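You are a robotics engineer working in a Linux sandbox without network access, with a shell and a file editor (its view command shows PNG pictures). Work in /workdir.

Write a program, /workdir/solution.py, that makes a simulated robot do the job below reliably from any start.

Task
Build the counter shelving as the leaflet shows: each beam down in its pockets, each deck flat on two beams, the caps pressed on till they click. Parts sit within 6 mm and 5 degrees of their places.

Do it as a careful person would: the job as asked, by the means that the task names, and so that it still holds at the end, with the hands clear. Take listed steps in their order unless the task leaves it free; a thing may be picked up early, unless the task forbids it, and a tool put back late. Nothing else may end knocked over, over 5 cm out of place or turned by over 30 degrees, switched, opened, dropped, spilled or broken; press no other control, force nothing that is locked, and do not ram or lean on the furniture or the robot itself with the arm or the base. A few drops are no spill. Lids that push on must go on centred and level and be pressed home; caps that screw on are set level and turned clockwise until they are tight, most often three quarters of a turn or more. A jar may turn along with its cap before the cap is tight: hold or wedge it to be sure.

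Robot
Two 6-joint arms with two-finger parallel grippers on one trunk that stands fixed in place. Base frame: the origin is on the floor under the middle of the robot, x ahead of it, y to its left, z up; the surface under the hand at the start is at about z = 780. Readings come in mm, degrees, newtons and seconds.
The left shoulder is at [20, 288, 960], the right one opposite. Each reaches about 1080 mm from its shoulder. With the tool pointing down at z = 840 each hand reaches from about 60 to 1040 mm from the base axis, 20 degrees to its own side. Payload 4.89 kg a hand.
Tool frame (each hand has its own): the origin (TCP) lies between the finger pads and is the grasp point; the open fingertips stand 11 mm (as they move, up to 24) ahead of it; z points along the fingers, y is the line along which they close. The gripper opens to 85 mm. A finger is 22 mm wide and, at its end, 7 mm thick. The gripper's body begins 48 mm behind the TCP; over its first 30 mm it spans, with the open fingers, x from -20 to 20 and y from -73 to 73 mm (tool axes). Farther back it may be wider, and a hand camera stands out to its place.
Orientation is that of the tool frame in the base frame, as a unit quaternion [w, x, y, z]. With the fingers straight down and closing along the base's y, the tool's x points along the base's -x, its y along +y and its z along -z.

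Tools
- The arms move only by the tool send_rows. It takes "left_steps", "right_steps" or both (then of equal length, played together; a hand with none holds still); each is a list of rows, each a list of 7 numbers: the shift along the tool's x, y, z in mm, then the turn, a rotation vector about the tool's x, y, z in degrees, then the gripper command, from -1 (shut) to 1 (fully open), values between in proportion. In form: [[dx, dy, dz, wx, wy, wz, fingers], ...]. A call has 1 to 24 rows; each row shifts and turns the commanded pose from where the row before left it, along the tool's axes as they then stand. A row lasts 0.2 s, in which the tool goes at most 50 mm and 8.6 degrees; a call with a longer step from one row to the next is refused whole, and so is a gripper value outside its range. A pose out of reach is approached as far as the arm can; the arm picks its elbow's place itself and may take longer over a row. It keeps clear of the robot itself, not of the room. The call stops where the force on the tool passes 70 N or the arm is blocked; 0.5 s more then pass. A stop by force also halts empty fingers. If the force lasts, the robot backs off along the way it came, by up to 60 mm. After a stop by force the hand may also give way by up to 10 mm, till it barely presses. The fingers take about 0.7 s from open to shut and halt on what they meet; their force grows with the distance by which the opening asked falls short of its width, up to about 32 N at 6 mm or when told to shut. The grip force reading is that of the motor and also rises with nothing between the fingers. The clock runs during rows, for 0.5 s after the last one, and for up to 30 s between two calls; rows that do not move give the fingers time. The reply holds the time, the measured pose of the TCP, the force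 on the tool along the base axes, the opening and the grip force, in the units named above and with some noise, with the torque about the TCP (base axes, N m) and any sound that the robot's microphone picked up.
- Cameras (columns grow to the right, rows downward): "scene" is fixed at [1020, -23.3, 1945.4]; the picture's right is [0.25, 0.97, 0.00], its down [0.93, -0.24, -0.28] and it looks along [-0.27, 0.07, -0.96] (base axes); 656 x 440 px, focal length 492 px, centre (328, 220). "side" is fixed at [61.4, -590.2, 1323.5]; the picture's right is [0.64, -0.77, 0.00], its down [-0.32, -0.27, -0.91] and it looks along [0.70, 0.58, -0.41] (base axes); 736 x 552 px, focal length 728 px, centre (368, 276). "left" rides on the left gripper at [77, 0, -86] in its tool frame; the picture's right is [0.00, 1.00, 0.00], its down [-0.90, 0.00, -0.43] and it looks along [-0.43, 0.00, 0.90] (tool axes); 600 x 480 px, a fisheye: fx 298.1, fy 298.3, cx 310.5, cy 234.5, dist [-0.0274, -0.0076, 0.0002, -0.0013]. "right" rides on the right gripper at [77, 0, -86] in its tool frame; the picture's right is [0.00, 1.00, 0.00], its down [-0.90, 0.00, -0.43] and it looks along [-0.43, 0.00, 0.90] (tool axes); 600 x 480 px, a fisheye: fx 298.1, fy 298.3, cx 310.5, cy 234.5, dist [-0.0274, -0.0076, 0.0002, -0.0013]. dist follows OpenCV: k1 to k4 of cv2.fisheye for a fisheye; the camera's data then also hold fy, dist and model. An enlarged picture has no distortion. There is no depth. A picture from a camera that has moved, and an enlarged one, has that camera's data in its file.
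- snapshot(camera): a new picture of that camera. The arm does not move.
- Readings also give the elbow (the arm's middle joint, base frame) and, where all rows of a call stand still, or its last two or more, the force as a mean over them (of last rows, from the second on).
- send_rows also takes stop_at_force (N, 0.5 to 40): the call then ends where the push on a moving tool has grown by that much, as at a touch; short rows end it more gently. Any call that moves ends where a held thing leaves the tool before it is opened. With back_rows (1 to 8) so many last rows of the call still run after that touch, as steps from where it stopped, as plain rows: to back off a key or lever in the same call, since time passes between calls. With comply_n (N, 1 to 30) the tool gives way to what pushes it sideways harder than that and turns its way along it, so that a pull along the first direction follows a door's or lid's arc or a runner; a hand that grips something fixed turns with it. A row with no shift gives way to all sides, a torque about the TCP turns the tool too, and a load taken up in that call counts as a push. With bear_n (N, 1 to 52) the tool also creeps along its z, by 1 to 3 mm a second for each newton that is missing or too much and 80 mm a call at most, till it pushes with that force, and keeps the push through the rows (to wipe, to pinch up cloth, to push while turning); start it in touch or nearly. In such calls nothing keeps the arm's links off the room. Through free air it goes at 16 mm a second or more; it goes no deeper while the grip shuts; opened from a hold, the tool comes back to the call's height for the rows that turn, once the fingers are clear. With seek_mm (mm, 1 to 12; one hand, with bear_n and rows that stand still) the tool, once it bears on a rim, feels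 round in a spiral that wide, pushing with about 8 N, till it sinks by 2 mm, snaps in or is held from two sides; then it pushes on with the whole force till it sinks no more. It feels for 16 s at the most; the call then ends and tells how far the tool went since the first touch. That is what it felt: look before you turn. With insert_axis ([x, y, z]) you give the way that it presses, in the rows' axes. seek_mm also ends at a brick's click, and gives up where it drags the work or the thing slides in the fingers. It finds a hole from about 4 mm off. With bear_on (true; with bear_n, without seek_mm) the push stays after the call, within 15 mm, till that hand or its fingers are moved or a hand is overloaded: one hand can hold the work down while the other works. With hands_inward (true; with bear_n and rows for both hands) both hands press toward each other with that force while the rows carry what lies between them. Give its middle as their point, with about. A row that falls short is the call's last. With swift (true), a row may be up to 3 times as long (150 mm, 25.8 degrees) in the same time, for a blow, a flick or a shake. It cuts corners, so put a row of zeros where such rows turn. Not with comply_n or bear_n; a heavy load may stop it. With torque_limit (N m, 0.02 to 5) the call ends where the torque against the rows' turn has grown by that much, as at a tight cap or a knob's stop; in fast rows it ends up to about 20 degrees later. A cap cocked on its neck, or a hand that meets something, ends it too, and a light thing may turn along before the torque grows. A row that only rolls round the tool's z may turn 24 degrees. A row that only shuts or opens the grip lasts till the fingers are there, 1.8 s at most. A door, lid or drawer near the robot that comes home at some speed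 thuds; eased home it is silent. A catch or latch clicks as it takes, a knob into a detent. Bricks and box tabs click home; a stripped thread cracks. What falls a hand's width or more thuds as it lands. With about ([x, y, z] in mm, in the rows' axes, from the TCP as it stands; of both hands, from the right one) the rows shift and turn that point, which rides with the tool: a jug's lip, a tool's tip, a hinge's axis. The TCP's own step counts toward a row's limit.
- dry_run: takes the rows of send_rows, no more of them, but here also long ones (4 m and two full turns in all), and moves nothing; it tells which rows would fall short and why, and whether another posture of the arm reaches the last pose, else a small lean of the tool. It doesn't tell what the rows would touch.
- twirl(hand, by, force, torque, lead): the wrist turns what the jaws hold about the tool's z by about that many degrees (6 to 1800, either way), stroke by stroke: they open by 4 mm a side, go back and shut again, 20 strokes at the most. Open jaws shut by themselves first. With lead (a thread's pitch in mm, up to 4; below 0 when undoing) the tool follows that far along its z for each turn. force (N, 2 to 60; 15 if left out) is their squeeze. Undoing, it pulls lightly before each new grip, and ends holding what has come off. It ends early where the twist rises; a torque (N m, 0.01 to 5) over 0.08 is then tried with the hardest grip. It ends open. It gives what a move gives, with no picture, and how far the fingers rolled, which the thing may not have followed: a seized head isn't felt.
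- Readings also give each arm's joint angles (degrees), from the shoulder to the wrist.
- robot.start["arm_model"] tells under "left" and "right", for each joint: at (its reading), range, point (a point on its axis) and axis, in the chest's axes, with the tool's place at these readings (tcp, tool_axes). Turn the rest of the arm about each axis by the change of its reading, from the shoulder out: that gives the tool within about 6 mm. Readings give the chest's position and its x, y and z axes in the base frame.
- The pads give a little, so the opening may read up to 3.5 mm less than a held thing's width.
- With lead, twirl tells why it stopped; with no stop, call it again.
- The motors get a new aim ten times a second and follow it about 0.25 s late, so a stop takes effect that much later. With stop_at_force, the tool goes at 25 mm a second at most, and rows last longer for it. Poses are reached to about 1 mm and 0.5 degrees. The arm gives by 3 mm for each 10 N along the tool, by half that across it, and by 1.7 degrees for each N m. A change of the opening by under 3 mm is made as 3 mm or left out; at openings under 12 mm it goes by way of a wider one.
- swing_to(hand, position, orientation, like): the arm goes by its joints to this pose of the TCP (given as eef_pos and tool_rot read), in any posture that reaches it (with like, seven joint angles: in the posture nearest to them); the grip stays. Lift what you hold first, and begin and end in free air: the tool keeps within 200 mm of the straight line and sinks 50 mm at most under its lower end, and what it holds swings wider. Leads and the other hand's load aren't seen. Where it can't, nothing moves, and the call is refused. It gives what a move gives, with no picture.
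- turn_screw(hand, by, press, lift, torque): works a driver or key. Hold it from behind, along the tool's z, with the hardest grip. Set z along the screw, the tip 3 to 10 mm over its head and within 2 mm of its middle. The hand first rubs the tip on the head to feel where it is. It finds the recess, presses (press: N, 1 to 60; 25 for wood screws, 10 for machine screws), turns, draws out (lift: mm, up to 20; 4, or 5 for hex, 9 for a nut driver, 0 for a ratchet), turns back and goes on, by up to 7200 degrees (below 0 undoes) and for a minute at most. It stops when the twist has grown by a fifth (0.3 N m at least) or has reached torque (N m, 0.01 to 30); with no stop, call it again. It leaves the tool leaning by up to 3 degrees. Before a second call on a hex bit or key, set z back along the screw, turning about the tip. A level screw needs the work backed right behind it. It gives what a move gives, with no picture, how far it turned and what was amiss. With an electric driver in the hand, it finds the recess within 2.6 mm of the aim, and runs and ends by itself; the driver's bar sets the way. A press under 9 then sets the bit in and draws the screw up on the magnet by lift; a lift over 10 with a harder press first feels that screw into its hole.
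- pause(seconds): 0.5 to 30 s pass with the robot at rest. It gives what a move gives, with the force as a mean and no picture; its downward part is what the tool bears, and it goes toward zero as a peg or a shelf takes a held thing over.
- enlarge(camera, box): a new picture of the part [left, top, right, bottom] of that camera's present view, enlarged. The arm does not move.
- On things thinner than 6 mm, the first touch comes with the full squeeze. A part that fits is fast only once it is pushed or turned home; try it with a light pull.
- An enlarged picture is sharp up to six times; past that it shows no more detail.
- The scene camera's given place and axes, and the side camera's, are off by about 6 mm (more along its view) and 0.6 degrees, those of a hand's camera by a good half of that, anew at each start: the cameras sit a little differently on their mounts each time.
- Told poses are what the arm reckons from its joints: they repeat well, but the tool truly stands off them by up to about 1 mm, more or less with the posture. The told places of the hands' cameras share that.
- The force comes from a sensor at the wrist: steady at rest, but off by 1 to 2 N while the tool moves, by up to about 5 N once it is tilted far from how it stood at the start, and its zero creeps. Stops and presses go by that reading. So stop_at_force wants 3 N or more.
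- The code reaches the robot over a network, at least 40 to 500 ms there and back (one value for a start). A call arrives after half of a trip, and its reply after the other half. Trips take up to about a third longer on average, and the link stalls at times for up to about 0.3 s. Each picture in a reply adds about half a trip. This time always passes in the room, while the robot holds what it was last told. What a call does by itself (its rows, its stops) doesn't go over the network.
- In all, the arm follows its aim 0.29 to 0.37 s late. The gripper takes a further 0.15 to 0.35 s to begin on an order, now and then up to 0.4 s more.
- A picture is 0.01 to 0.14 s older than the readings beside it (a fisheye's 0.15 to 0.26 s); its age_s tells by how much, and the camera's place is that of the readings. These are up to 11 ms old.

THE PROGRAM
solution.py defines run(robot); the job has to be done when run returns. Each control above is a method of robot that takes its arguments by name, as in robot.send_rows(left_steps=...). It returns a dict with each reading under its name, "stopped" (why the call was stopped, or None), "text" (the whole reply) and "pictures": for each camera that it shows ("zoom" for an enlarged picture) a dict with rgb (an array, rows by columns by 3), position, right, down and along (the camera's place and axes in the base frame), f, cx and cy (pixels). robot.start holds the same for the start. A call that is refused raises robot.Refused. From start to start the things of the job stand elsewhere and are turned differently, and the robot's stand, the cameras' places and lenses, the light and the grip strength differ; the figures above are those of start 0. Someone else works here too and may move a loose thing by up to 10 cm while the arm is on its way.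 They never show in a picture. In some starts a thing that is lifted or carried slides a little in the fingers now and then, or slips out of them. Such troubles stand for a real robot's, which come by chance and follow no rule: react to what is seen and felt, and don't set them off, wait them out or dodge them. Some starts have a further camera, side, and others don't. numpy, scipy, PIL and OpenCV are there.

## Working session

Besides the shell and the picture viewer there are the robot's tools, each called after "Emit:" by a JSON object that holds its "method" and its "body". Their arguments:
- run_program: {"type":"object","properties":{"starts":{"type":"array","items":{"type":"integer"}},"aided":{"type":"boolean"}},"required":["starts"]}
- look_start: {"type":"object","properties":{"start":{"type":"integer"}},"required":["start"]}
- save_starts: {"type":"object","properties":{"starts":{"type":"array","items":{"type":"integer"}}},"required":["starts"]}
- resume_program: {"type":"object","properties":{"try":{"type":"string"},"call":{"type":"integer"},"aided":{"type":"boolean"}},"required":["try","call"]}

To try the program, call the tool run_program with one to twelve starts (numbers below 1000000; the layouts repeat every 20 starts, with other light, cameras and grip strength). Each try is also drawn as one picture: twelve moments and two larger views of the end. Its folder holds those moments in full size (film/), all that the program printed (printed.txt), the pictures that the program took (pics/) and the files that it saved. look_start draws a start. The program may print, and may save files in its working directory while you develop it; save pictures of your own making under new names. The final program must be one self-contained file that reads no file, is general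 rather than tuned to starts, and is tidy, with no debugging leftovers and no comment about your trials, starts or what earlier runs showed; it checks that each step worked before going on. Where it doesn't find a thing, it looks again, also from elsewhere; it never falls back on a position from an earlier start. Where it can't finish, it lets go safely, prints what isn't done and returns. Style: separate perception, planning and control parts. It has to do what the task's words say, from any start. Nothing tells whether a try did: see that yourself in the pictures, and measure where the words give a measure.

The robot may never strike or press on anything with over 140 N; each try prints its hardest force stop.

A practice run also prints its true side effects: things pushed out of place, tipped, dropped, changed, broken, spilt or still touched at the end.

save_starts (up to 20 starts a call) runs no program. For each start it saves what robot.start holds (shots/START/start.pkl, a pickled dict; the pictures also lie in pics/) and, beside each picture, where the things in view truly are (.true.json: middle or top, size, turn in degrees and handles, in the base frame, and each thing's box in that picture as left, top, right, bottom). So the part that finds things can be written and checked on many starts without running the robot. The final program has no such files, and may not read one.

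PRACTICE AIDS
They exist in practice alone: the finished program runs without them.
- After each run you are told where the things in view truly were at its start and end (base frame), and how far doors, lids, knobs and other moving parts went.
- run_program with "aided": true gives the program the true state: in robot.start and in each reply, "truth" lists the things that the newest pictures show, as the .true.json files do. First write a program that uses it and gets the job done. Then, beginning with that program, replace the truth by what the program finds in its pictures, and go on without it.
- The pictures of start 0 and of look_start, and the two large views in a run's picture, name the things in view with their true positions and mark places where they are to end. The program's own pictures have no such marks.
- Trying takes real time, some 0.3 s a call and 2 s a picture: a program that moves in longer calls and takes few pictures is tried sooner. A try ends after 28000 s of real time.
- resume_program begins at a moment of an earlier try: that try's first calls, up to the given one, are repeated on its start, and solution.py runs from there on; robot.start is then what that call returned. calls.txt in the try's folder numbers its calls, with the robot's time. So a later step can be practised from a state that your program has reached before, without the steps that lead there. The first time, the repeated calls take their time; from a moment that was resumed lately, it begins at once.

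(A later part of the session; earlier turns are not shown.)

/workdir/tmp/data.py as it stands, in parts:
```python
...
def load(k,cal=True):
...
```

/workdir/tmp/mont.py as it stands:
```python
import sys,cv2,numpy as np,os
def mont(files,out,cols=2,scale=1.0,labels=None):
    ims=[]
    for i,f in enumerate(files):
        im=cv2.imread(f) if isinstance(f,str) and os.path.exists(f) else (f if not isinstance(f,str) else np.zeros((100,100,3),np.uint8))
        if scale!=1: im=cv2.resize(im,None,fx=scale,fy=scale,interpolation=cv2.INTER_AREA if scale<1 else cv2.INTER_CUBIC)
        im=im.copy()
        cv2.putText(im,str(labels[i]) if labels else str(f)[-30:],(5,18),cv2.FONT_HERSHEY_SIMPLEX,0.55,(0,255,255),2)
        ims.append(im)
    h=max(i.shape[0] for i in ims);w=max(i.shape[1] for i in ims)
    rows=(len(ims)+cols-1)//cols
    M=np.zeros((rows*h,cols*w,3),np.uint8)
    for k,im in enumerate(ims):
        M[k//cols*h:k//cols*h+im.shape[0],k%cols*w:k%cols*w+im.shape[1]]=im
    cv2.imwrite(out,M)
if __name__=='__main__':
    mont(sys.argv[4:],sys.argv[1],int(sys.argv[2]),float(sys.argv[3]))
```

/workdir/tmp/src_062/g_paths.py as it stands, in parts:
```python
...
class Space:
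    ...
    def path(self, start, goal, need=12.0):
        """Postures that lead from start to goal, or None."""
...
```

View /workdir/tmp/m.png

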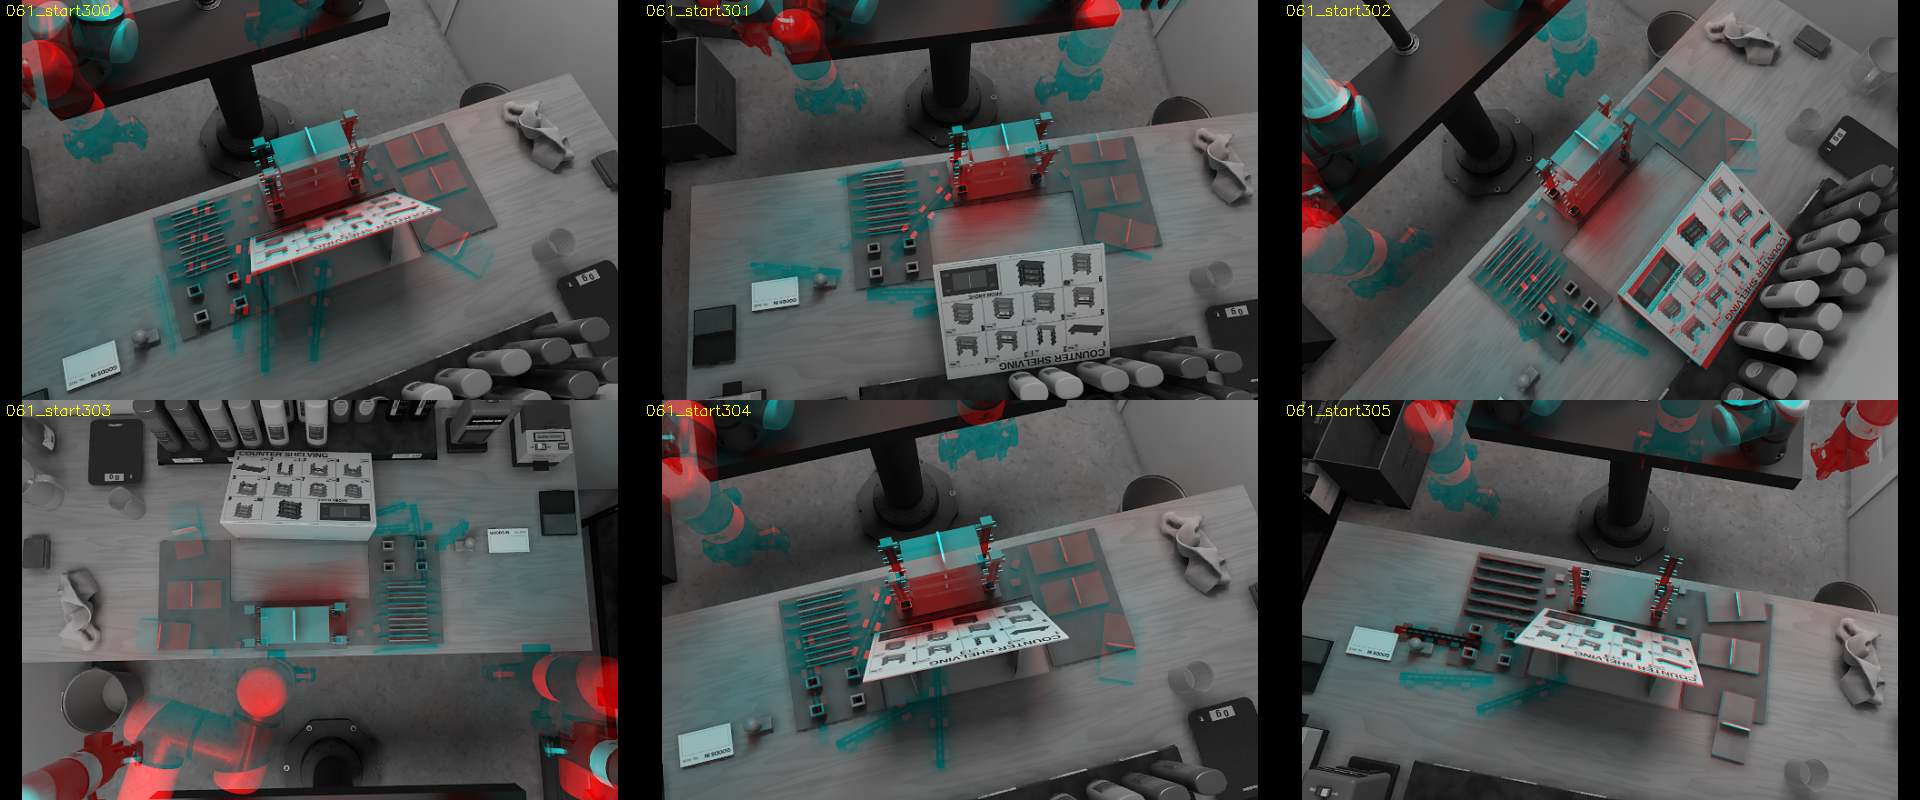

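Emit:
{"method": "run_program", "body": {"starts": [305,306,307,308,309,310]}}

```text
start 305: the program ran to its end; ended at 1840 s after 765 calls; force stops 0; side effects: none; picture: runs/062_start305/film.png
truly, at the start (base frame, mm): shelving post middle [855.0, -207.0, 913.0], turned -53.0 degrees; shelving post middle [972.0, -381.0, 787.0], turned 8.0 degrees; shelving post middle [864.0, -398.0, 798.0], turned -2.0 degrees; shelving post middle [978.0, -168.0, 789.0], turned 28.0 degrees; shelving beam middle [780.0, -280.0, 799.0], turned -90.0 degrees; shelving beam middle [747.0, -280.0, 799.0], turned -90.0 degrees; shelving beam middle [714.0, -280.0, 799.0], turned -90.0 degrees; shelving beam middle [681.0, -280.0, 799.0], turned -90.0 degrees; shelving beam middle [648.0, -280.0, 799.0], turned -90.0 degrees; shelving beam middle [615.0, -280.0, 799.0], turned -90.0 degrees; shelving deck middle [626.0, 381.0, 806.0], turned -78.0 degrees; shelving deck middle [765.0, 375.0, 806.0], turned -90.0 degrees; shelving deck middle [958.0, 401.0, 803.0], turned -7.0 degrees; post cap middle [606.0, 224.0, 797.0], turned -3.0 degrees; post cap middle [700.0, 232.0, 797.0], turned -90.0 degrees; post cap middle [635.0, -132.0, 797.0], turned -90.0 degrees
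truly, at the end (base frame, mm): shelving post middle [617.0, -65.0, 921.0], turned 88.0 degrees; shelving post middle [622.0, 155.0, 921.0], turned 89.0 degrees; shelving post middle [785.0, -521.0, 787.0], turned 150.0 degrees; shelving post middle [697.0, -66.0, 921.0], turned 88.0 degrees; shelving beam middle [777.0, -286.0, 799.0], turned -90.0 degrees; shelving beam middle [744.0, -286.0, 799.0], turned -90.0 degrees; shelving beam middle [711.0, -286.0, 799.0], turned -90.0 degrees; shelving beam middle [678.0, -285.0, 799.0], turned -90.0 degrees; shelving beam middle [645.0, -285.0, 799.0], turned -90.0 degrees; shelving beam middle [612.0, -285.0, 799.0], turned -90.0 degrees; shelving deck middle [629.0, 376.0, 806.0], turned -78.0 degrees; shelving deck middle [768.0, 369.0, 806.0], turned -90.0 degrees; shelving deck middle [960.0, 398.0, 803.0], turned -5.0 degrees; post cap middle [608.0, 219.0, 797.0], turned -3.0 degrees; post cap middle [702.0, 226.0, 797.0], turned -90.0 degrees; post cap middle [634.0, -137.0, 797.0], turned -90.0 degrees
Not done: rear left post, rear beam of level 1, front beam of level 1, deck of level 1, rear beam of level 2, front beam of level 2, deck of level 2, rear beam of level 3, front beam of level 3, deck of level 3, rear left cap, rear right cap, front left cap, front right cap

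start 306: the program ran to its end; ended at 1669 s after 752 calls; force stops 0; side effects: none; picture: runs/062_start306/film.png
truly, at the start (base frame, mm): shelving post middle [860.0, -397.0, 794.0], turned -59.0 degrees; shelving post middle [773.0, -140.0, 822.0], turned -144.0 degrees; shelving post middle [760.0, -382.0, 812.0], turned 136.0 degrees; shelving post middle [1010.0, -100.0, 787.0], turned 0.0 degrees; shelving beam middle [779.0, -280.0, 799.0], turned -90.0 degrees; shelving beam middle [746.0, -280.0, 799.0], turned -90.0 degrees; shelving beam middle [713.0, -280.0, 799.0], turned -90.0 degrees; shelving beam middle [680.0, -280.0, 799.0], turned -90.0 degrees; shelving beam middle [647.0, -280.0, 799.0], turned -90.0 degrees; shelving beam middle [614.0, -280.0, 799.0], turned -90.0 degrees; shelving deck middle [637.0, 419.0, 806.0], turned -101.0 degrees; shelving deck middle [760.0, 376.0, 806.0], turned -90.0 degrees; shelving deck middle [941.0, 386.0, 803.0], turned 32.0 degrees; post cap middle [581.0, 285.0, 793.0], turned 160.0 degrees; post cap middle [649.0, 296.0, 797.0], turned -144.0 degrees; post cap middle [634.0, -132.0, 797.0], turned -90.0 degrees
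truly, at the end (base frame, mm): shelving post middle [620.0, 160.0, 921.0], turned 89.0 degrees; shelving post middle [700.0, 159.0, 921.0], turned 89.0 degrees; shelving post middle [697.0, -61.0, 921.0], turned -90.0 degrees; shelving post middle [618.0, -60.0, 921.0], turned 89.0 degrees; shelving beam middle [699.0, 50.0, 869.0], turned -91.0 degrees; shelving beam middle [619.0, 51.0, 944.0], turned -90.0 degrees; shelving beam middle [619.0, 49.0, 869.0], turned 89.0 degrees; shelving beam middle [699.0, 50.0, 1019.0], turned 89.0 degrees; shelving beam middle [698.0, 49.0, 944.0], turned -91.0 degrees; shelving beam middle [619.0, 51.0, 1019.0], turned -90.0 degrees; shelving deck middle [657.0, 50.0, 1042.0], turned -90.0 degrees; shelving deck middle [659.0, 49.0, 892.0], turned -91.0 degrees; shelving deck middle [658.0, 51.0, 967.0], turned 89.0 degrees; post cap middle [618.0, -60.0, 1043.0], turned 90.0 degrees; post cap middle [700.0, 159.0, 1043.0], turned -91.0 degrees; post cap middle [697.0, -61.0, 1043.0], turned -90.0 degrees
The shelving is built.

start 307: the program ran to its end; ended at 1902 s after 863 calls; force stops 0; side effects: none; picture: runs/062_start307/film.png
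truly, at the start (base frame, mm): shelving post middle [1096.0, -337.0, 787.0], turned -160.0 degrees; shelving post middle [1074.0, -169.0, 787.0], turned 128.0 degrees; shelving post middle [872.0, -181.0, 825.0], turned -146.0 degrees; shelving beam middle [776.0, -229.0, 801.0], turned -90.0 degrees; shelving beam middle [742.0, -230.0, 799.0], turned -90.0 degrees; shelving beam middle [710.0, -230.0, 801.0], turned -90.0 degrees; shelving beam middle [575.0, -193.0, 791.0], turned 90.0 degrees; shelving beam middle [648.0, -230.0, 799.0], turned -90.0 degrees; shelving beam middle [615.0, -230.0, 799.0], turned -90.0 degrees; shelving deck middle [648.0, 425.0, 806.0], turned -90.0 degrees; shelving deck middle [767.0, 425.0, 806.0], turned -90.0 degrees; shelving deck middle [888.0, 441.0, 806.0], turned 99.0 degrees; post cap middle [574.0, 276.0, 790.0], turned 125.0 degrees; post cap middle [688.0, 308.0, 797.0], turned -76.0 degrees; post cap middle [635.0, -82.0, 797.0], turned -90.0 degrees; post cap middle [699.0, -82.0, 797.0], turned -89.0 degrees
truly, at the end (base frame, mm): shelving post middle [618.0, 210.0, 921.0], turned -89.0 degrees; shelving post middle [699.0, -9.0, 921.0], turned 90.0 degrees; shelving post middle [619.0, -10.0, 921.0], turned 90.0 degrees; shelving post middle [698.0, 210.0, 921.0], turned 90.0 degrees; shelving beam middle [699.0, 101.0, 1019.0], turned -89.0 degrees; shelving beam middle [618.0, 99.0, 1019.0], turned 90.0 degrees; shelving beam middle [618.0, 100.0, 944.0], turned -90.0 degrees; shelving beam middle [698.0, 102.0, 869.0], turned -90.0 degrees; shelving beam middle [619.0, 101.0, 869.0], turned 90.0 degrees; shelving beam middle [698.0, 102.0, 944.0], turned -89.0 degrees; shelving deck middle [659.0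, 100.0, 1042.0], turned -90.0 degrees; shelving deck middle [658.0, 101.0, 967.0], turned -90.0 degrees; shelving deck middle [658.0, 101.0, 892.0], turned 91.0 degrees; post cap middle [619.0, -10.0, 1043.0], turned -89.0 degrees; post cap middle [698.0, 210.0, 1043.0], turned -89.0 degrees; post cap middle [700.0, -9.0, 1043.0], turned -90.0 degrees
The shelving is built.

start 308: the program ran to its end; ended at 2295 s after 1026 calls; force stops 0; side effects: none; picture: runs/062_start308/film.png
truly, at the start (base frame, mm): shelving post middle [974.0, -42.0, 789.0], turned -122.0 degrees; shelving post middle [948.0, -150.0, 794.0], turned -113.0 degrees; shelving post middle [976.0, -242.0, 905.0], turned -6.0 degrees; shelving post middle [894.0, -352.0, 793.0], turned 101.0 degrees; shelving beam middle [780.0, -230.0, 799.0], turned -90.0 degrees; shelving beam middle [747.0, -230.0, 799.0], turned -90.0 degrees; shelving beam middle [714.0, -230.0, 799.0], turned -90.0 degrees; shelving beam middle [681.0, -230.0, 799.0], turned -90.0 degrees; shelving beam middle [648.0, -230.0, 799.0], turned -90.0 degrees; shelving beam middle [615.0, -230.0, 799.0], turned -90.0 degrees; shelving deck middle [649.0, 425.0, 806.0], turned -90.0 degrees; shelving deck middle [765.0, 425.0, 806.0], turned -90.0 degrees; shelving deck middle [981.0, 436.0, 803.0], turned 37.0 degrees; post cap middle [581.0, 315.0, 789.0], turned -111.0 degrees; post cap middle [688.0, 269.0, 797.0], turned 155.0 degrees; post cap middle [635.0, -82.0, 797.0], turned -90.0 degrees
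truly, at the end (base frame, mm): shelving post middle [618.0, -10.0, 921.0], turned 90.0 degrees; shelving post middle [619.0, 210.0, 921.0], turned 90.0 degrees; shelving post middle [698.0, -10.0, 921.0], turned 90.0 degrees; shelving post middle [699.0, 209.0, 921.0], turned 90.0 degrees; shelving beam middle [698.0, 99.0, 869.0], turned 90.0 degrees; shelving beam middle [699.0, 100.0, 1019.0], turned 90.0 degrees; shelving beam middle [618.0, 101.0, 944.0], turned -90.0 degrees; shelving beam middle [618.0, 98.0, 869.0], turned 90.0 degrees; shelving beam middle [699.0, 100.0, 944.0], turned 90.0 degrees; shelving beam middle [619.0, 100.0, 1019.0], turned -90.0 degrees; shelving deck middle [658.0, 100.0, 967.0], turned -90.0 degrees; shelving deck middle [660.0, 99.0, 892.0], turned -90.0 degrees; shelving deck middle [660.0, 100.0, 1042.0], turned 90.0 degrees; post cap middle [618.0, -9.0, 1043.0], turned -91.0 degrees; post cap middle [619.0, 209.0, 1043.0], turned -90.0 degrees; post cap middle [698.0, -10.0, 1043.0], turned -91.0 degrees
The shelving is built.

start 309: the program ran to its end; ended at 1620 s after 776 calls; force stops 0; side effects: none; picture: runs/062_start309/film.png
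truly, at the start (base frame, mm): shelving post middle [712.0, -173.0, 829.0], turned -115.0 degrees; shelving post middle [816.0, -257.0, 826.0], turned 75.0 degrees; shelving post middle [981.0, -4.0, 789.0], turned 31.0 degrees; shelving post middle [773.0, -262.0, 821.0], turned -153.0 degrees; shelving beam middle [780.0, -280.0, 799.0], turned -90.0 degrees; shelving beam middle [747.0, -280.0, 799.0], turned -90.0 degrees; shelving beam middle [714.0, -280.0, 799.0], turned -90.0 degrees; shelving beam middle [681.0, -280.0, 799.0], turned -90.0 degrees; shelving beam middle [811.0, -283.0, 799.0], turned 88.0 degrees; shelving beam middle [615.0, -280.0, 799.0], turned -90.0 degrees; shelving deck middle [649.0, 375.0, 806.0], turned -90.0 degrees; shelving deck middle [765.0, 375.0, 806.0], turned -90.0 degrees; shelving deck middle [900.0, 390.0, 806.0], turned 108.0 degrees; post cap middle [580.0, 255.0, 793.0], turned 118.0 degrees; post cap middle [637.0, 251.0, 797.0], turned -44.0 degrees; post cap middle [635.0, -130.0, 797.0], turned -91.0 degrees
truly, at the end (base frame, mm): shelving post middle [699.0, 159.0, 921.0], turned 90.0 degrees; shelving post middle [698.0, -61.0, 921.0], turned -91.0 degrees; shelving post middle [618.0, -60.0, 921.0], turned 90.0 degrees; shelving post middle [619.0, 159.0, 921.0], turned 90.0 degrees; shelving beam middle [698.0, 50.0, 1019.0], turned -90.0 degrees; shelving beam middle [699.0, 49.0, 944.0], turned -90.0 degrees; shelving beam middle [619.0, 50.0, 944.0], turned -90.0 degrees; shelving beam middle [699.0, 50.0, 869.0], turned 90.0 degrees; shelving beam middle [619.0, 50.0, 869.0], turned 90.0 degrees; shelving beam middle [618.0, 50.0, 1019.0], turned -90.0 degrees; shelving deck middle [659.0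, 49.0, 1042.0], turned -90.0 degrees; shelving deck middle [659.0, 49.0, 967.0], turned -90.0 degrees; shelving deck middle [659.0, 49.0, 892.0], turned 90.0 degrees; post cap middle [618.0, -60.0, 1043.0], turned 90.0 degrees; post cap middle [699.0, 159.0, 1043.0], turned -90.0 degrees; post cap middle [619.0, 158.0, 1043.0], turned -91.0 degrees
The shelving is built.

start 310: the program ran to its end; ended at 1679 s after 804 calls; force stops 0; side effects: none; picture: runs/062_start310/film.png
truly, at the start (base frame, mm): shelving post middle [797.0, -368.0, 822.0], turned 25.0 degrees; shelving post middle [986.0, -267.0, 789.0], turned -116.0 degrees; shelving post middle [970.0, -480.0, 792.0], turned -159.0 degrees; shelving post middle [927.0, -105.0, 805.0], turned -53.0 degrees; shelving beam middle [780.0, -380.0, 799.0], turned -90.0 degrees; shelving beam middle [747.0, -380.0, 799.0], turned -90.0 degrees; shelving beam middle [714.0, -380.0, 799.0], turned -90.0 degrees; shelving beam middle [681.0, -380.0, 799.0], turned -90.0 degrees; shelving beam middle [648.0, -380.0, 799.0], turned -90.0 degrees; shelving beam middle [615.0, -380.0, 799.0], turned -90.0 degrees; shelving deck middle [653.0, 336.0, 806.0], turned -104.0 degrees; shelving deck middle [786.0, 344.0, 803.0], turned 91.0 degrees; shelving deck middle [913.0, 319.0, 806.0], turned 88.0 degrees; post cap middle [788.0, 211.0, 797.0], turned -42.0 degrees; post cap middle [574.0, 139.0, 790.0], turned -64.0 degrees; post cap middle [635.0, -232.0, 797.0], turned -90.0 degrees
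truly, at the end (base frame, mm): shelving post middle [699.0, 60.0, 921.0], turned -90.0 degrees; shelving post middle [619.0, 59.0, 921.0], turned 90.0 degrees; shelving post middle [699.0, -160.0, 921.0], turned 90.0 degrees; shelving post middle [619.0, -160.0, 921.0], turned -90.0 degrees; shelving beam middle [619.0, -50.0, 1019.0], turned -90.0 degrees; shelving beam middle [699.0, -49.0, 944.0], turned -90.0 degrees; shelving beam middle [699.0, -50.0, 869.0], turned 90.0 degrees; shelving beam middle [618.0, -51.0, 944.0], turned -90.0 degrees; shelving beam middle [619.0, -51.0, 869.0], turned -90.0 degrees; shelving beam middle [699.0, -50.0, 1019.0], turned -90.0 degrees; shelving deck middle [660.0, -51.0, 1042.0], turned -90.0 degrees; shelving deck middle [659.0, -51.0, 892.0], turned 90.0 degrees; shelving deck middle [659.0, -51.0, 967.0], turned 90.0 degrees; post cap middle [699.0, 60.0, 1043.0], turned -90.0 degrees; post cap middle [619.0, -160.0, 1043.0], turned 89.0 degrees; post cap middle [619.0, 59.0, 1043.0], turned -89.0 degrees
The shelving is built.
```

```bash
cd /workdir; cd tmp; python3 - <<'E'
import glob,os,json
fs=sorted(glob.glob('/workdir/runs/062_start305/pics/*_zoom.png'),key=lambda f:int(os.path.basename(f).split('_')[0]))
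for i,f in enumerate(fs):
    j=json.load(open(f[:-3]+'json'))
    if i>50: print(i+1,os.path.basename(f)[:3],[round(x) for x in j['position']],end=' | ')
E
echo; sed -n '330,765p' ../runs/062_start305/calls.txt | awk '{printf "%s:%s:%s ", $1,$2,substr($4,1,4)}' | fold -w 230; cat pp.py
```

```text
52 159 [997, -264, 1110] | 53 161 [996, -405, 987] | 54 164 [806, -235, 1056] | 55 166 [862, -235, 1110] | 56 168 [982, -387, 1056] | 57 170 [982, -212, 1137] | 58 172 [950, -351, 1008] | 59 175 [817, -315, 1008] | 60 177 [924, -152, 1006] | 61 179 [1008, -257, 970] | 62 183 [864, -364, 987] | 63 281 [612, 110, 1173] | 64 283 [660, -35, 1171] | 65 285 [690, -345, 1171] | 66 287 [760, -585, 1141] | 67 289 [870, -465, 1151] | 68 291 [780, -205, 1200] | 69 293 [760, -365, 1191] | 70 296 [680, -555, 1172] | 71 299 [638, 34, 1183] | 72 301 [659, 184, 1172] | 73 303 [689, 494, 1170] | 74 305 [761, 733, 1140] | 75 307 [841, 623, 1150] | 76 309 [779, 354, 1202] | 77 311 [760, 514, 1190] | 78 315 [897, -219, 997] | 79 317 [1009, -185, 1016] | 80 320 [922, -141, 978] | 81 325 [927, -118, 969] | 82 330 [569, -64, 922] | 83 331 [696, 213, 1001] | 84 334 [571, -64, 889] | 85 335 [571, -64, 889] | 86 336 [695, 213, 1001] | 87 339 [571, -64, 876] | 88 340 [695, 213, 1001] | 89 342 [571, -64, 875] | 90 343 [695, 213, 1001] | 91 348 [695, 213, 1001] | 92 353 [781, -389, 1001] | 93 355 [914, -353, 1000] | 94 357 [1042, -202, 994] | 95 361 [920, -217, 910] | 96 366 [1064, -222, 942] | 97 386 [969, -225, 996] | 98 388 [1052, -331, 958] | 99 393 [981, -424, 873] | 100 398 [986, -377, 881] | 101 402 [669, -400, 866] | 102 408 [692, -439, 996] | 103 410 [818, -391, 958] | 104 413 [737, -521, 989] | 105 418 [728, -504, 981] | 106 422 [484, -63, 976] | 107 423 [566, 210, 1001] | 108 427 [482, -61, 942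] | 109 428 [482, -61, 942] | 110 429 [566, 210, 1001] | 111 434 [457, -62, 916] | 112 435 [566, 210, 1001] | 113 438 [780, -390, 1002] | 114 440 [912, -354, 1002] | 115 447 [839, -558, 944] | 116 462 [750, -497, 1001] | 117 464 [882, -532, 1001] | 118 466 [869, -567, 1109] | 119 468 [801, -401, 1136] | 120 471 [680, -516, 1109] | 121 473 [724, -500, 1001] | 122 475 [857, -537, 1001] | 123 478 [823, -426, 986] | 124 483 [836, -407, 978] | 125 486 [755, -571, 955] | 126 492 [758, -536, 1014] | 127 494 [870, -569, 995] | 128 498 [737, -594, 963] | 129 503 [740, -595, 953] | 130 505 [740, -596, 939] | 131 511 [738, -604, 996] | 132 513 [633, -520, 958] | 133 516 [743, -596, 963] | 134 521 [743, -598, 952] | 135 523 [740, -596, 939] | 136 530 [739, -606, 996] | 137 532 [633, -522, 959] | 138 535 [744, -598, 963] | 139 540 [744, -599, 952] | 140 542 [741, -598, 938] | 141 548 [737, -604, 996] | 142 550 [633, -521, 958] | 143 553 [743, -598, 963] | 144 558 [743, -597, 953] | 145 561 [740, -597, 937] | 146 567 [738, -606, 995] | 147 569 [633, -522, 959] | 148 572 [744, -599, 962] | 149 577 [743, -598, 953] | 150 579 [742, -597, 938] | 151 585 [738, -605, 996] | 152 587 [633, -522, 958] | 153 590 [742, -598, 963] | 154 596 [741, -596, 953] | 155 598 [741, -597, 938] | 156 604 [737, -605, 996] | 157 606 [631, -521, 958] | 158 609 [742, -597, 962] | 159 614 [742, -597, 952] | 160 616 [741, -595, 939] | 161 622 [738, -605, 996] | 162 624 [632, -521, 958] | 163 627 [743, -598, 963] | 164 633 [742, -598, 952] | 165 635 [742, -597, 938] | 166 641 [737, -604, 995] | 167 643 [632, -521, 957] | 168 646 [742, -597, 963] | 169 651 [744, -598, 953] | 170 653 [742, -596, 938] | 171 659 [737, -605, 996] | 172 661 [632, -520, 958] | 173 664 [742, -598, 963] | 174 669 [743, -597, 954] | 175 672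 [742, -597, 938] | 176 678 [738, -604, 996] | 177 680 [634, -521, 960] | 178 683 [744, -598, 963] | 179 688 [742, -597, 952] | 180 690 [742, -596, 940] | 181 696 [736, -604, 996] | 182 698 [632, -519, 958] | 183 701 [742, -597, 963] | 184 706 [742, -598, 952] | 185 708 [742, -596, 938] | 186 715 [738, -605, 996] | 187 717 [633, -522, 959] | 188 720 [743, -598, 963] | 189 725 [743, -598, 952] | 190 727 [741, -598, 938] | 191 733 [738, -605, 996] | 192 735 [633, -521, 958] | 193 738 [743, -597, 962] | 194 743 [742, -598, 952] | 195 745 [741, -597, 937] | 196 751 [738, -606, 994] | 197 753 [633, -522, 958] | 198 757 [744, -598, 963] | 199 762 [743, -598, 952] | 200 764 [741, -597, 938] | 201 770 [737, -604, 996] | 202 772 [632, -520, 958] | 203 775 [742, -598, 963] | 204 780 [742, -597, 953] | 205 782 [740, -596, 938] | 206 788 [739, -605, 996] | 207 790 [634, -521, 958] | 208 793 [744, -599, 963] | 209 798 [743, -598, 951] | 210 801 [741, -597, 938] | 211 807 [738, -606, 995] | 212 809 [632, -522, 957] | 213 812 [743, -598, 962] | 214 817 [744, -597, 952] | 215 819 [741, -597, 937] | 
330:887.5:send 331:889.5:send 332:891.5:send 333:893.5:send 334:895.5:send 335:897.5:send 336:899.5:send 337:901.4:send 338:903.1:send 339:905.6:send 340:905.7:enla 341:908.7:send 342:908.8:enla 343:919.2:send 344:925.1:send 345:9
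28.7:send 346:931.4:send 347:931.5:enla 348:933.4:send 349:935.8:send 350:937.4:send 351:941.0:send 352:941.1:enla 353:948.6:send 354:950.8:send 355:951.0:enla 356:953.2:send 357:956.2:send 358:957.6:send 359:960.0:send 360:964.0:
send 361:964.1:enla 362:967.8:send 363:967.9:enla 364:970.6:send 365:974.0:send 366:974.2:enla 367:976.3:send 368:978.7:send 369:980.3:send 370:983.9:send 371:984.0:enla 372:990.0:send 373:991.2:send 374:997.2:send 375:997.4:enla 
376:997.6:enla 377:999.2:send 378:1001.8:send 379:1002.0:enla 380:1002.2:enla 381:1002.4:enla 382:1004.0:send 383:1008.1:send 384:1009.5:send 385:1011.8:send 386:1011.9:enla 387:1012.1:enla 388:1025.1:send 389:1030.7:send 390:1030
.9:enla 391:1034.7:send 392:1034.8:enla 393:1049.5:send 394:1055.6:send 395:1061.2:send 396:1065.4:send 397:1068.0:send 398:1068.2:enla 399:1069.7:send 400:1071.1:send 401:1073.4:send 402:1075.0:send 403:1077.0:send 404:1079.0:sen
d 405:1081.0:send 406:1083.0:send 407:1085.1:send 408:1087.1:send 409:1089.1:send 410:1090.9:send 411:1092.7:send 412:1095.1:send 413:1095.3:enla 414:1098.5:send 415:1098.7:enla 416:1103.5:send 417:1103.7:enla 418:1107.9:send 419:
1108.0:enla 420:1112.2:send 421:1112.4:enla 422:1119.0:send 423:1119.2:enla 424:1123.8:send 425:1123.9:enla 426:1128.7:send 427:1131.3:send 428:1131.4:enla 429:1133.5:send 430:1136.0:send 431:1137.6:send 432:1141.4:send 433:1141.5
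:enla 434:1150.9:send 435:1154.5:send 436:1154.7:enla 437:1156.4:send 438:1159.5:send 439:1160.9:send 440:1163.1:send 441:1166.5:send 442:1166.6:enla 443:1170.2:send 444:1170.4:enla 445:1173.5:send 446:1177.0:send 447:1177.1:enla 
448:1179.2:send 449:1181.6:send 450:1183.0:send 451:1186.7:send 452:1186.8:enla 453:1191.9:send 454:1192.0:enla 455:1194.0:send 456:1197.0:send 457:1198.4:send 458:1200.7:send 459:1203.8:send 460:1204.0:enla 461:1207.6:send 462:12
07.7:enla 463:1210.9:send 464:1214.4:send 465:1214.5:enla 466:1216.6:send 467:1219.0:send 468:1220.6:send 469:1224.2:send 470:1224.4:enla 471:1229.5:send 472:1229.6:enla 473:1231.5:send 474:1234.6:send 475:1236.0:send 476:1238.4:s
end 477:1241.6:send 478:1241.7:enla 479:1245.4:send 480:1245.5:enla 481:1248.7:send 482:1252.1:send 483:1252.2:enla 484:1254.3:send 485:1256.7:send 486:1258.3:send 487:1262.2:send 488:1262.3:enla 489:1267.4:send 490:1267.5:enla 49
1:1269.5:send 492:1272.6:send 493:1274.0:send 494:1276.4:send 495:1279.8:send 496:1279.9:enla 497:1283.6:send 498:1283.7:enla 499:1287.0:send 500:1290.4:send 501:1290.5:enla 502:1292.7:send 503:1295.1:send 504:1296.7:send 505:1300
.5:send 506:1300.6:enla 507:1306.3:send 508:1306.5:enla 509:1308.2:send 510:1311.3:send 511:1312.7:send 512:1314.9:send 513:1318.3:send 514:1318.4:enla 515:1322.1:send 516:1322.2:enla 517:1325.3:send 518:1328.7:send 519:1328.9:enl
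a 520:1330.8:send 521:1333.2:send 522:1334.8:send 523:1338.4:send 524:1338.5:enla 525:1343.8:send 526:1343.9:enla 527:1345.8:send 528:1348.9:send 529:1350.3:send 530:1352.7:send 531:1355.8:send 532:1355.9:enla 533:1359.6:send 534:
1359.7:enla 535:1362.8:send 536:1366.2:send 537:1366.3:enla 538:1368.4:send 539:1370.8:send 540:1372.2:send 541:1375.9:send 542:1376.0:enla 543:1381.1:send 544:1381.2:enla 545:1382.9:send 546:1386.0:send 547:1387.4:send 548:1389.8
:send 549:1392.9:send 550:1393.1:enla 551:1396.7:send 552:1396.8:enla 553:1399.9:send 554:1403.3:send 555:1403.4:enla 556:1405.5:send 557:1408.0:send 558:1409.4:send 559:1413.0:send 560:1413.1:enla 561:1418.0:send 562:1418.1:enla 
563:1420.0:send 564:1423.1:send 565:1424.5:send 566:1426.8:send 567:1429.8:send 568:1430.0:enla 569:1433.6:send 570:1433.8:enla 571:1436.8:send 572:1440.3:send 573:1440.4:enla 574:1442.5:send 575:1444.9:send 576:1446.5:send 577:14
50.2:send 578:1450.3:enla 579:1455.2:send 580:1455.3:enla 581:1457.1:send 582:1460.2:send 583:1461.6:send 584:1464.0:send 585:1467.0:send 586:1467.1:enla 587:1470.8:send 588:1470.9:enla 589:1474.0:send 590:1477.4:send 591:1477.5:e
nla 592:1479.6:send 593:1482.0:send 594:1483.7:send 595:1487.5:send 596:1487.6:enla 597:1492.6:send 598:1492.7:enla 599:1494.6:send 600:1497.7:send 601:1499.2:send 602:1501.4:send 603:1504.6:send 604:1504.8:enla 605:1508.4:send 60
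6:1508.5:enla 607:1511.5:send 608:1515.0:send 609:1515.1:enla 610:1517.2:send 611:1519.6:send 612:1521.2:send 613:1524.9:send 614:1525.0:enla 615:1530.2:send 616:1530.3:enla 617:1532.0:send 618:1535.1:send 619:1536.5:send 620:1538
.7:send 621:1541.8:send 622:1542.0:enla 623:1545.6:send 624:1545.8:enla 625:1548.9:send 626:1552.3:send 627:1552.5:enla 628:1554.6:send 629:1557.0:send 630:1558.6:send 631:1562.2:send 632:1562.3:enla 633:1567.4:send 634:1567.5:enl
a 635:1569.5:send 636:1572.6:send 637:1574.0:send 638:1576.2:send 639:1579.2:send 640:1579.4:enla 641:1582.4:send 642:1582.6:enla 643:1585.7:send 644:1588.5:send 645:1588.6:enla 646:1590.5:send 647:1592.9:send 648:1594.5:send 649:
1598.4:send 650:1598.5:enla 651:1603.3:send 652:1603.4:enla 653:1605.2:send 654:1608.2:send 655:1609.6:send 656:1612.0:send 657:1615.0:send 658:1615.1:enla 659:1618.8:send 660:1618.9:enla 661:1621.8:send 662:1625.2:send 663:1625.3
:enla 664:1627.4:send 665:1629.8:send 666:1631.3:send 667:1634.9:send 668:1635.0:enla 669:1640.2:send 670:1640.4:enla 671:1642.3:send 672:1645.4:send 673:1646.8:send 674:1649.0:send 675:1652.0:send 676:1652.1:enla 677:1655.8:send 
678:1655.9:enla 679:1658.9:send 680:1662.4:send 681:1662.5:enla 682:1664.4:send 683:1666.8:send 684:1668.4:send 685:1672.2:send 686:1672.4:enla 687:1677.4:send 688:1677.6:enla 689:1679.3:send 690:1682.3:send 691:1683.8:send 692:16
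86.0:send 693:1689.1:send 694:1689.2:enla 695:1692.9:send 696:1693.0:enla 697:1696.1:send 698:1699.6:send 699:1699.7:enla 700:1701.8:send 701:1704.2:send 702:1705.6:send 703:1709.2:send 704:1709.4:enla 705:1714.5:send 706:1714.7:e
nla 707:1716.6:send 708:1719.7:send 709:1721.1:send 710:1723.3:send 711:1726.5:send 712:1726.6:enla 713:1730.2:send 714:1730.4:enla 715:1733.5:send 716:1736.9:send 717:1737.1:enla 718:1739.2:send 719:1741.6:send 720:1743.2:send 72
1:1746.8:send 722:1746.9:enla 723:1752.2:send 724:1752.3:enla 725:1754.2:send 726:1757.3:send 727:1758.7:send 728:1760.9:send 729:1764.3:send 730:1764.4:enla 731:1768.0:send 732:1768.2:enla 733:1771.4:send 734:1774.8:send 735:1774
.9:enla 736:1777.0:send 737:1779.4:send 738:1781.0:send 739:1784.7:send 740:1784.8:enla 741:1789.9:send 742:1790.0:enla 743:1791.8:send 744:1794.8:send 745:1796.2:send 746:1798.4:send 747:1801.5:send 748:1801.7:enla 749:1805.3:sen
d 750:1805.5:enla 751:1808.6:send 752:1812.0:send 753:1812.2:enla 754:1814.3:send 755:1816.7:send 756:1818.3:send 757:1822.2:send 758:1822.3:enla 759:1827.3:send 760:1827.4:enla 761:1829.1:send 762:1832.1:send 763:1833.6:send 764:
1836.0:send 765:1840.0:send # usage: pp.py RUN out cols scale n1 n2 ...   (montage of the program's n-th pictures; a-b ranges)
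import sys,glob,os
sys.path.insert(0,'/workdir/tmp')
from mont import mont
run,out,cols,scale=sys.argv[1:5]
fs=sorted(glob.glob(f'/workdir/runs/{run}/pics/*_zoom.png'),key=lambda f:int(os.path.basename(f).split('_')[0]))
ns=[]
for a in sys.argv[5:]:
    ns+=list(range(int(a.split('-')[0]),int(a.split('-')[-1])+1))
mont([fs[n-1] for n in ns],out,int(cols),float(scale),[f'p{n}' for n in ns])
```

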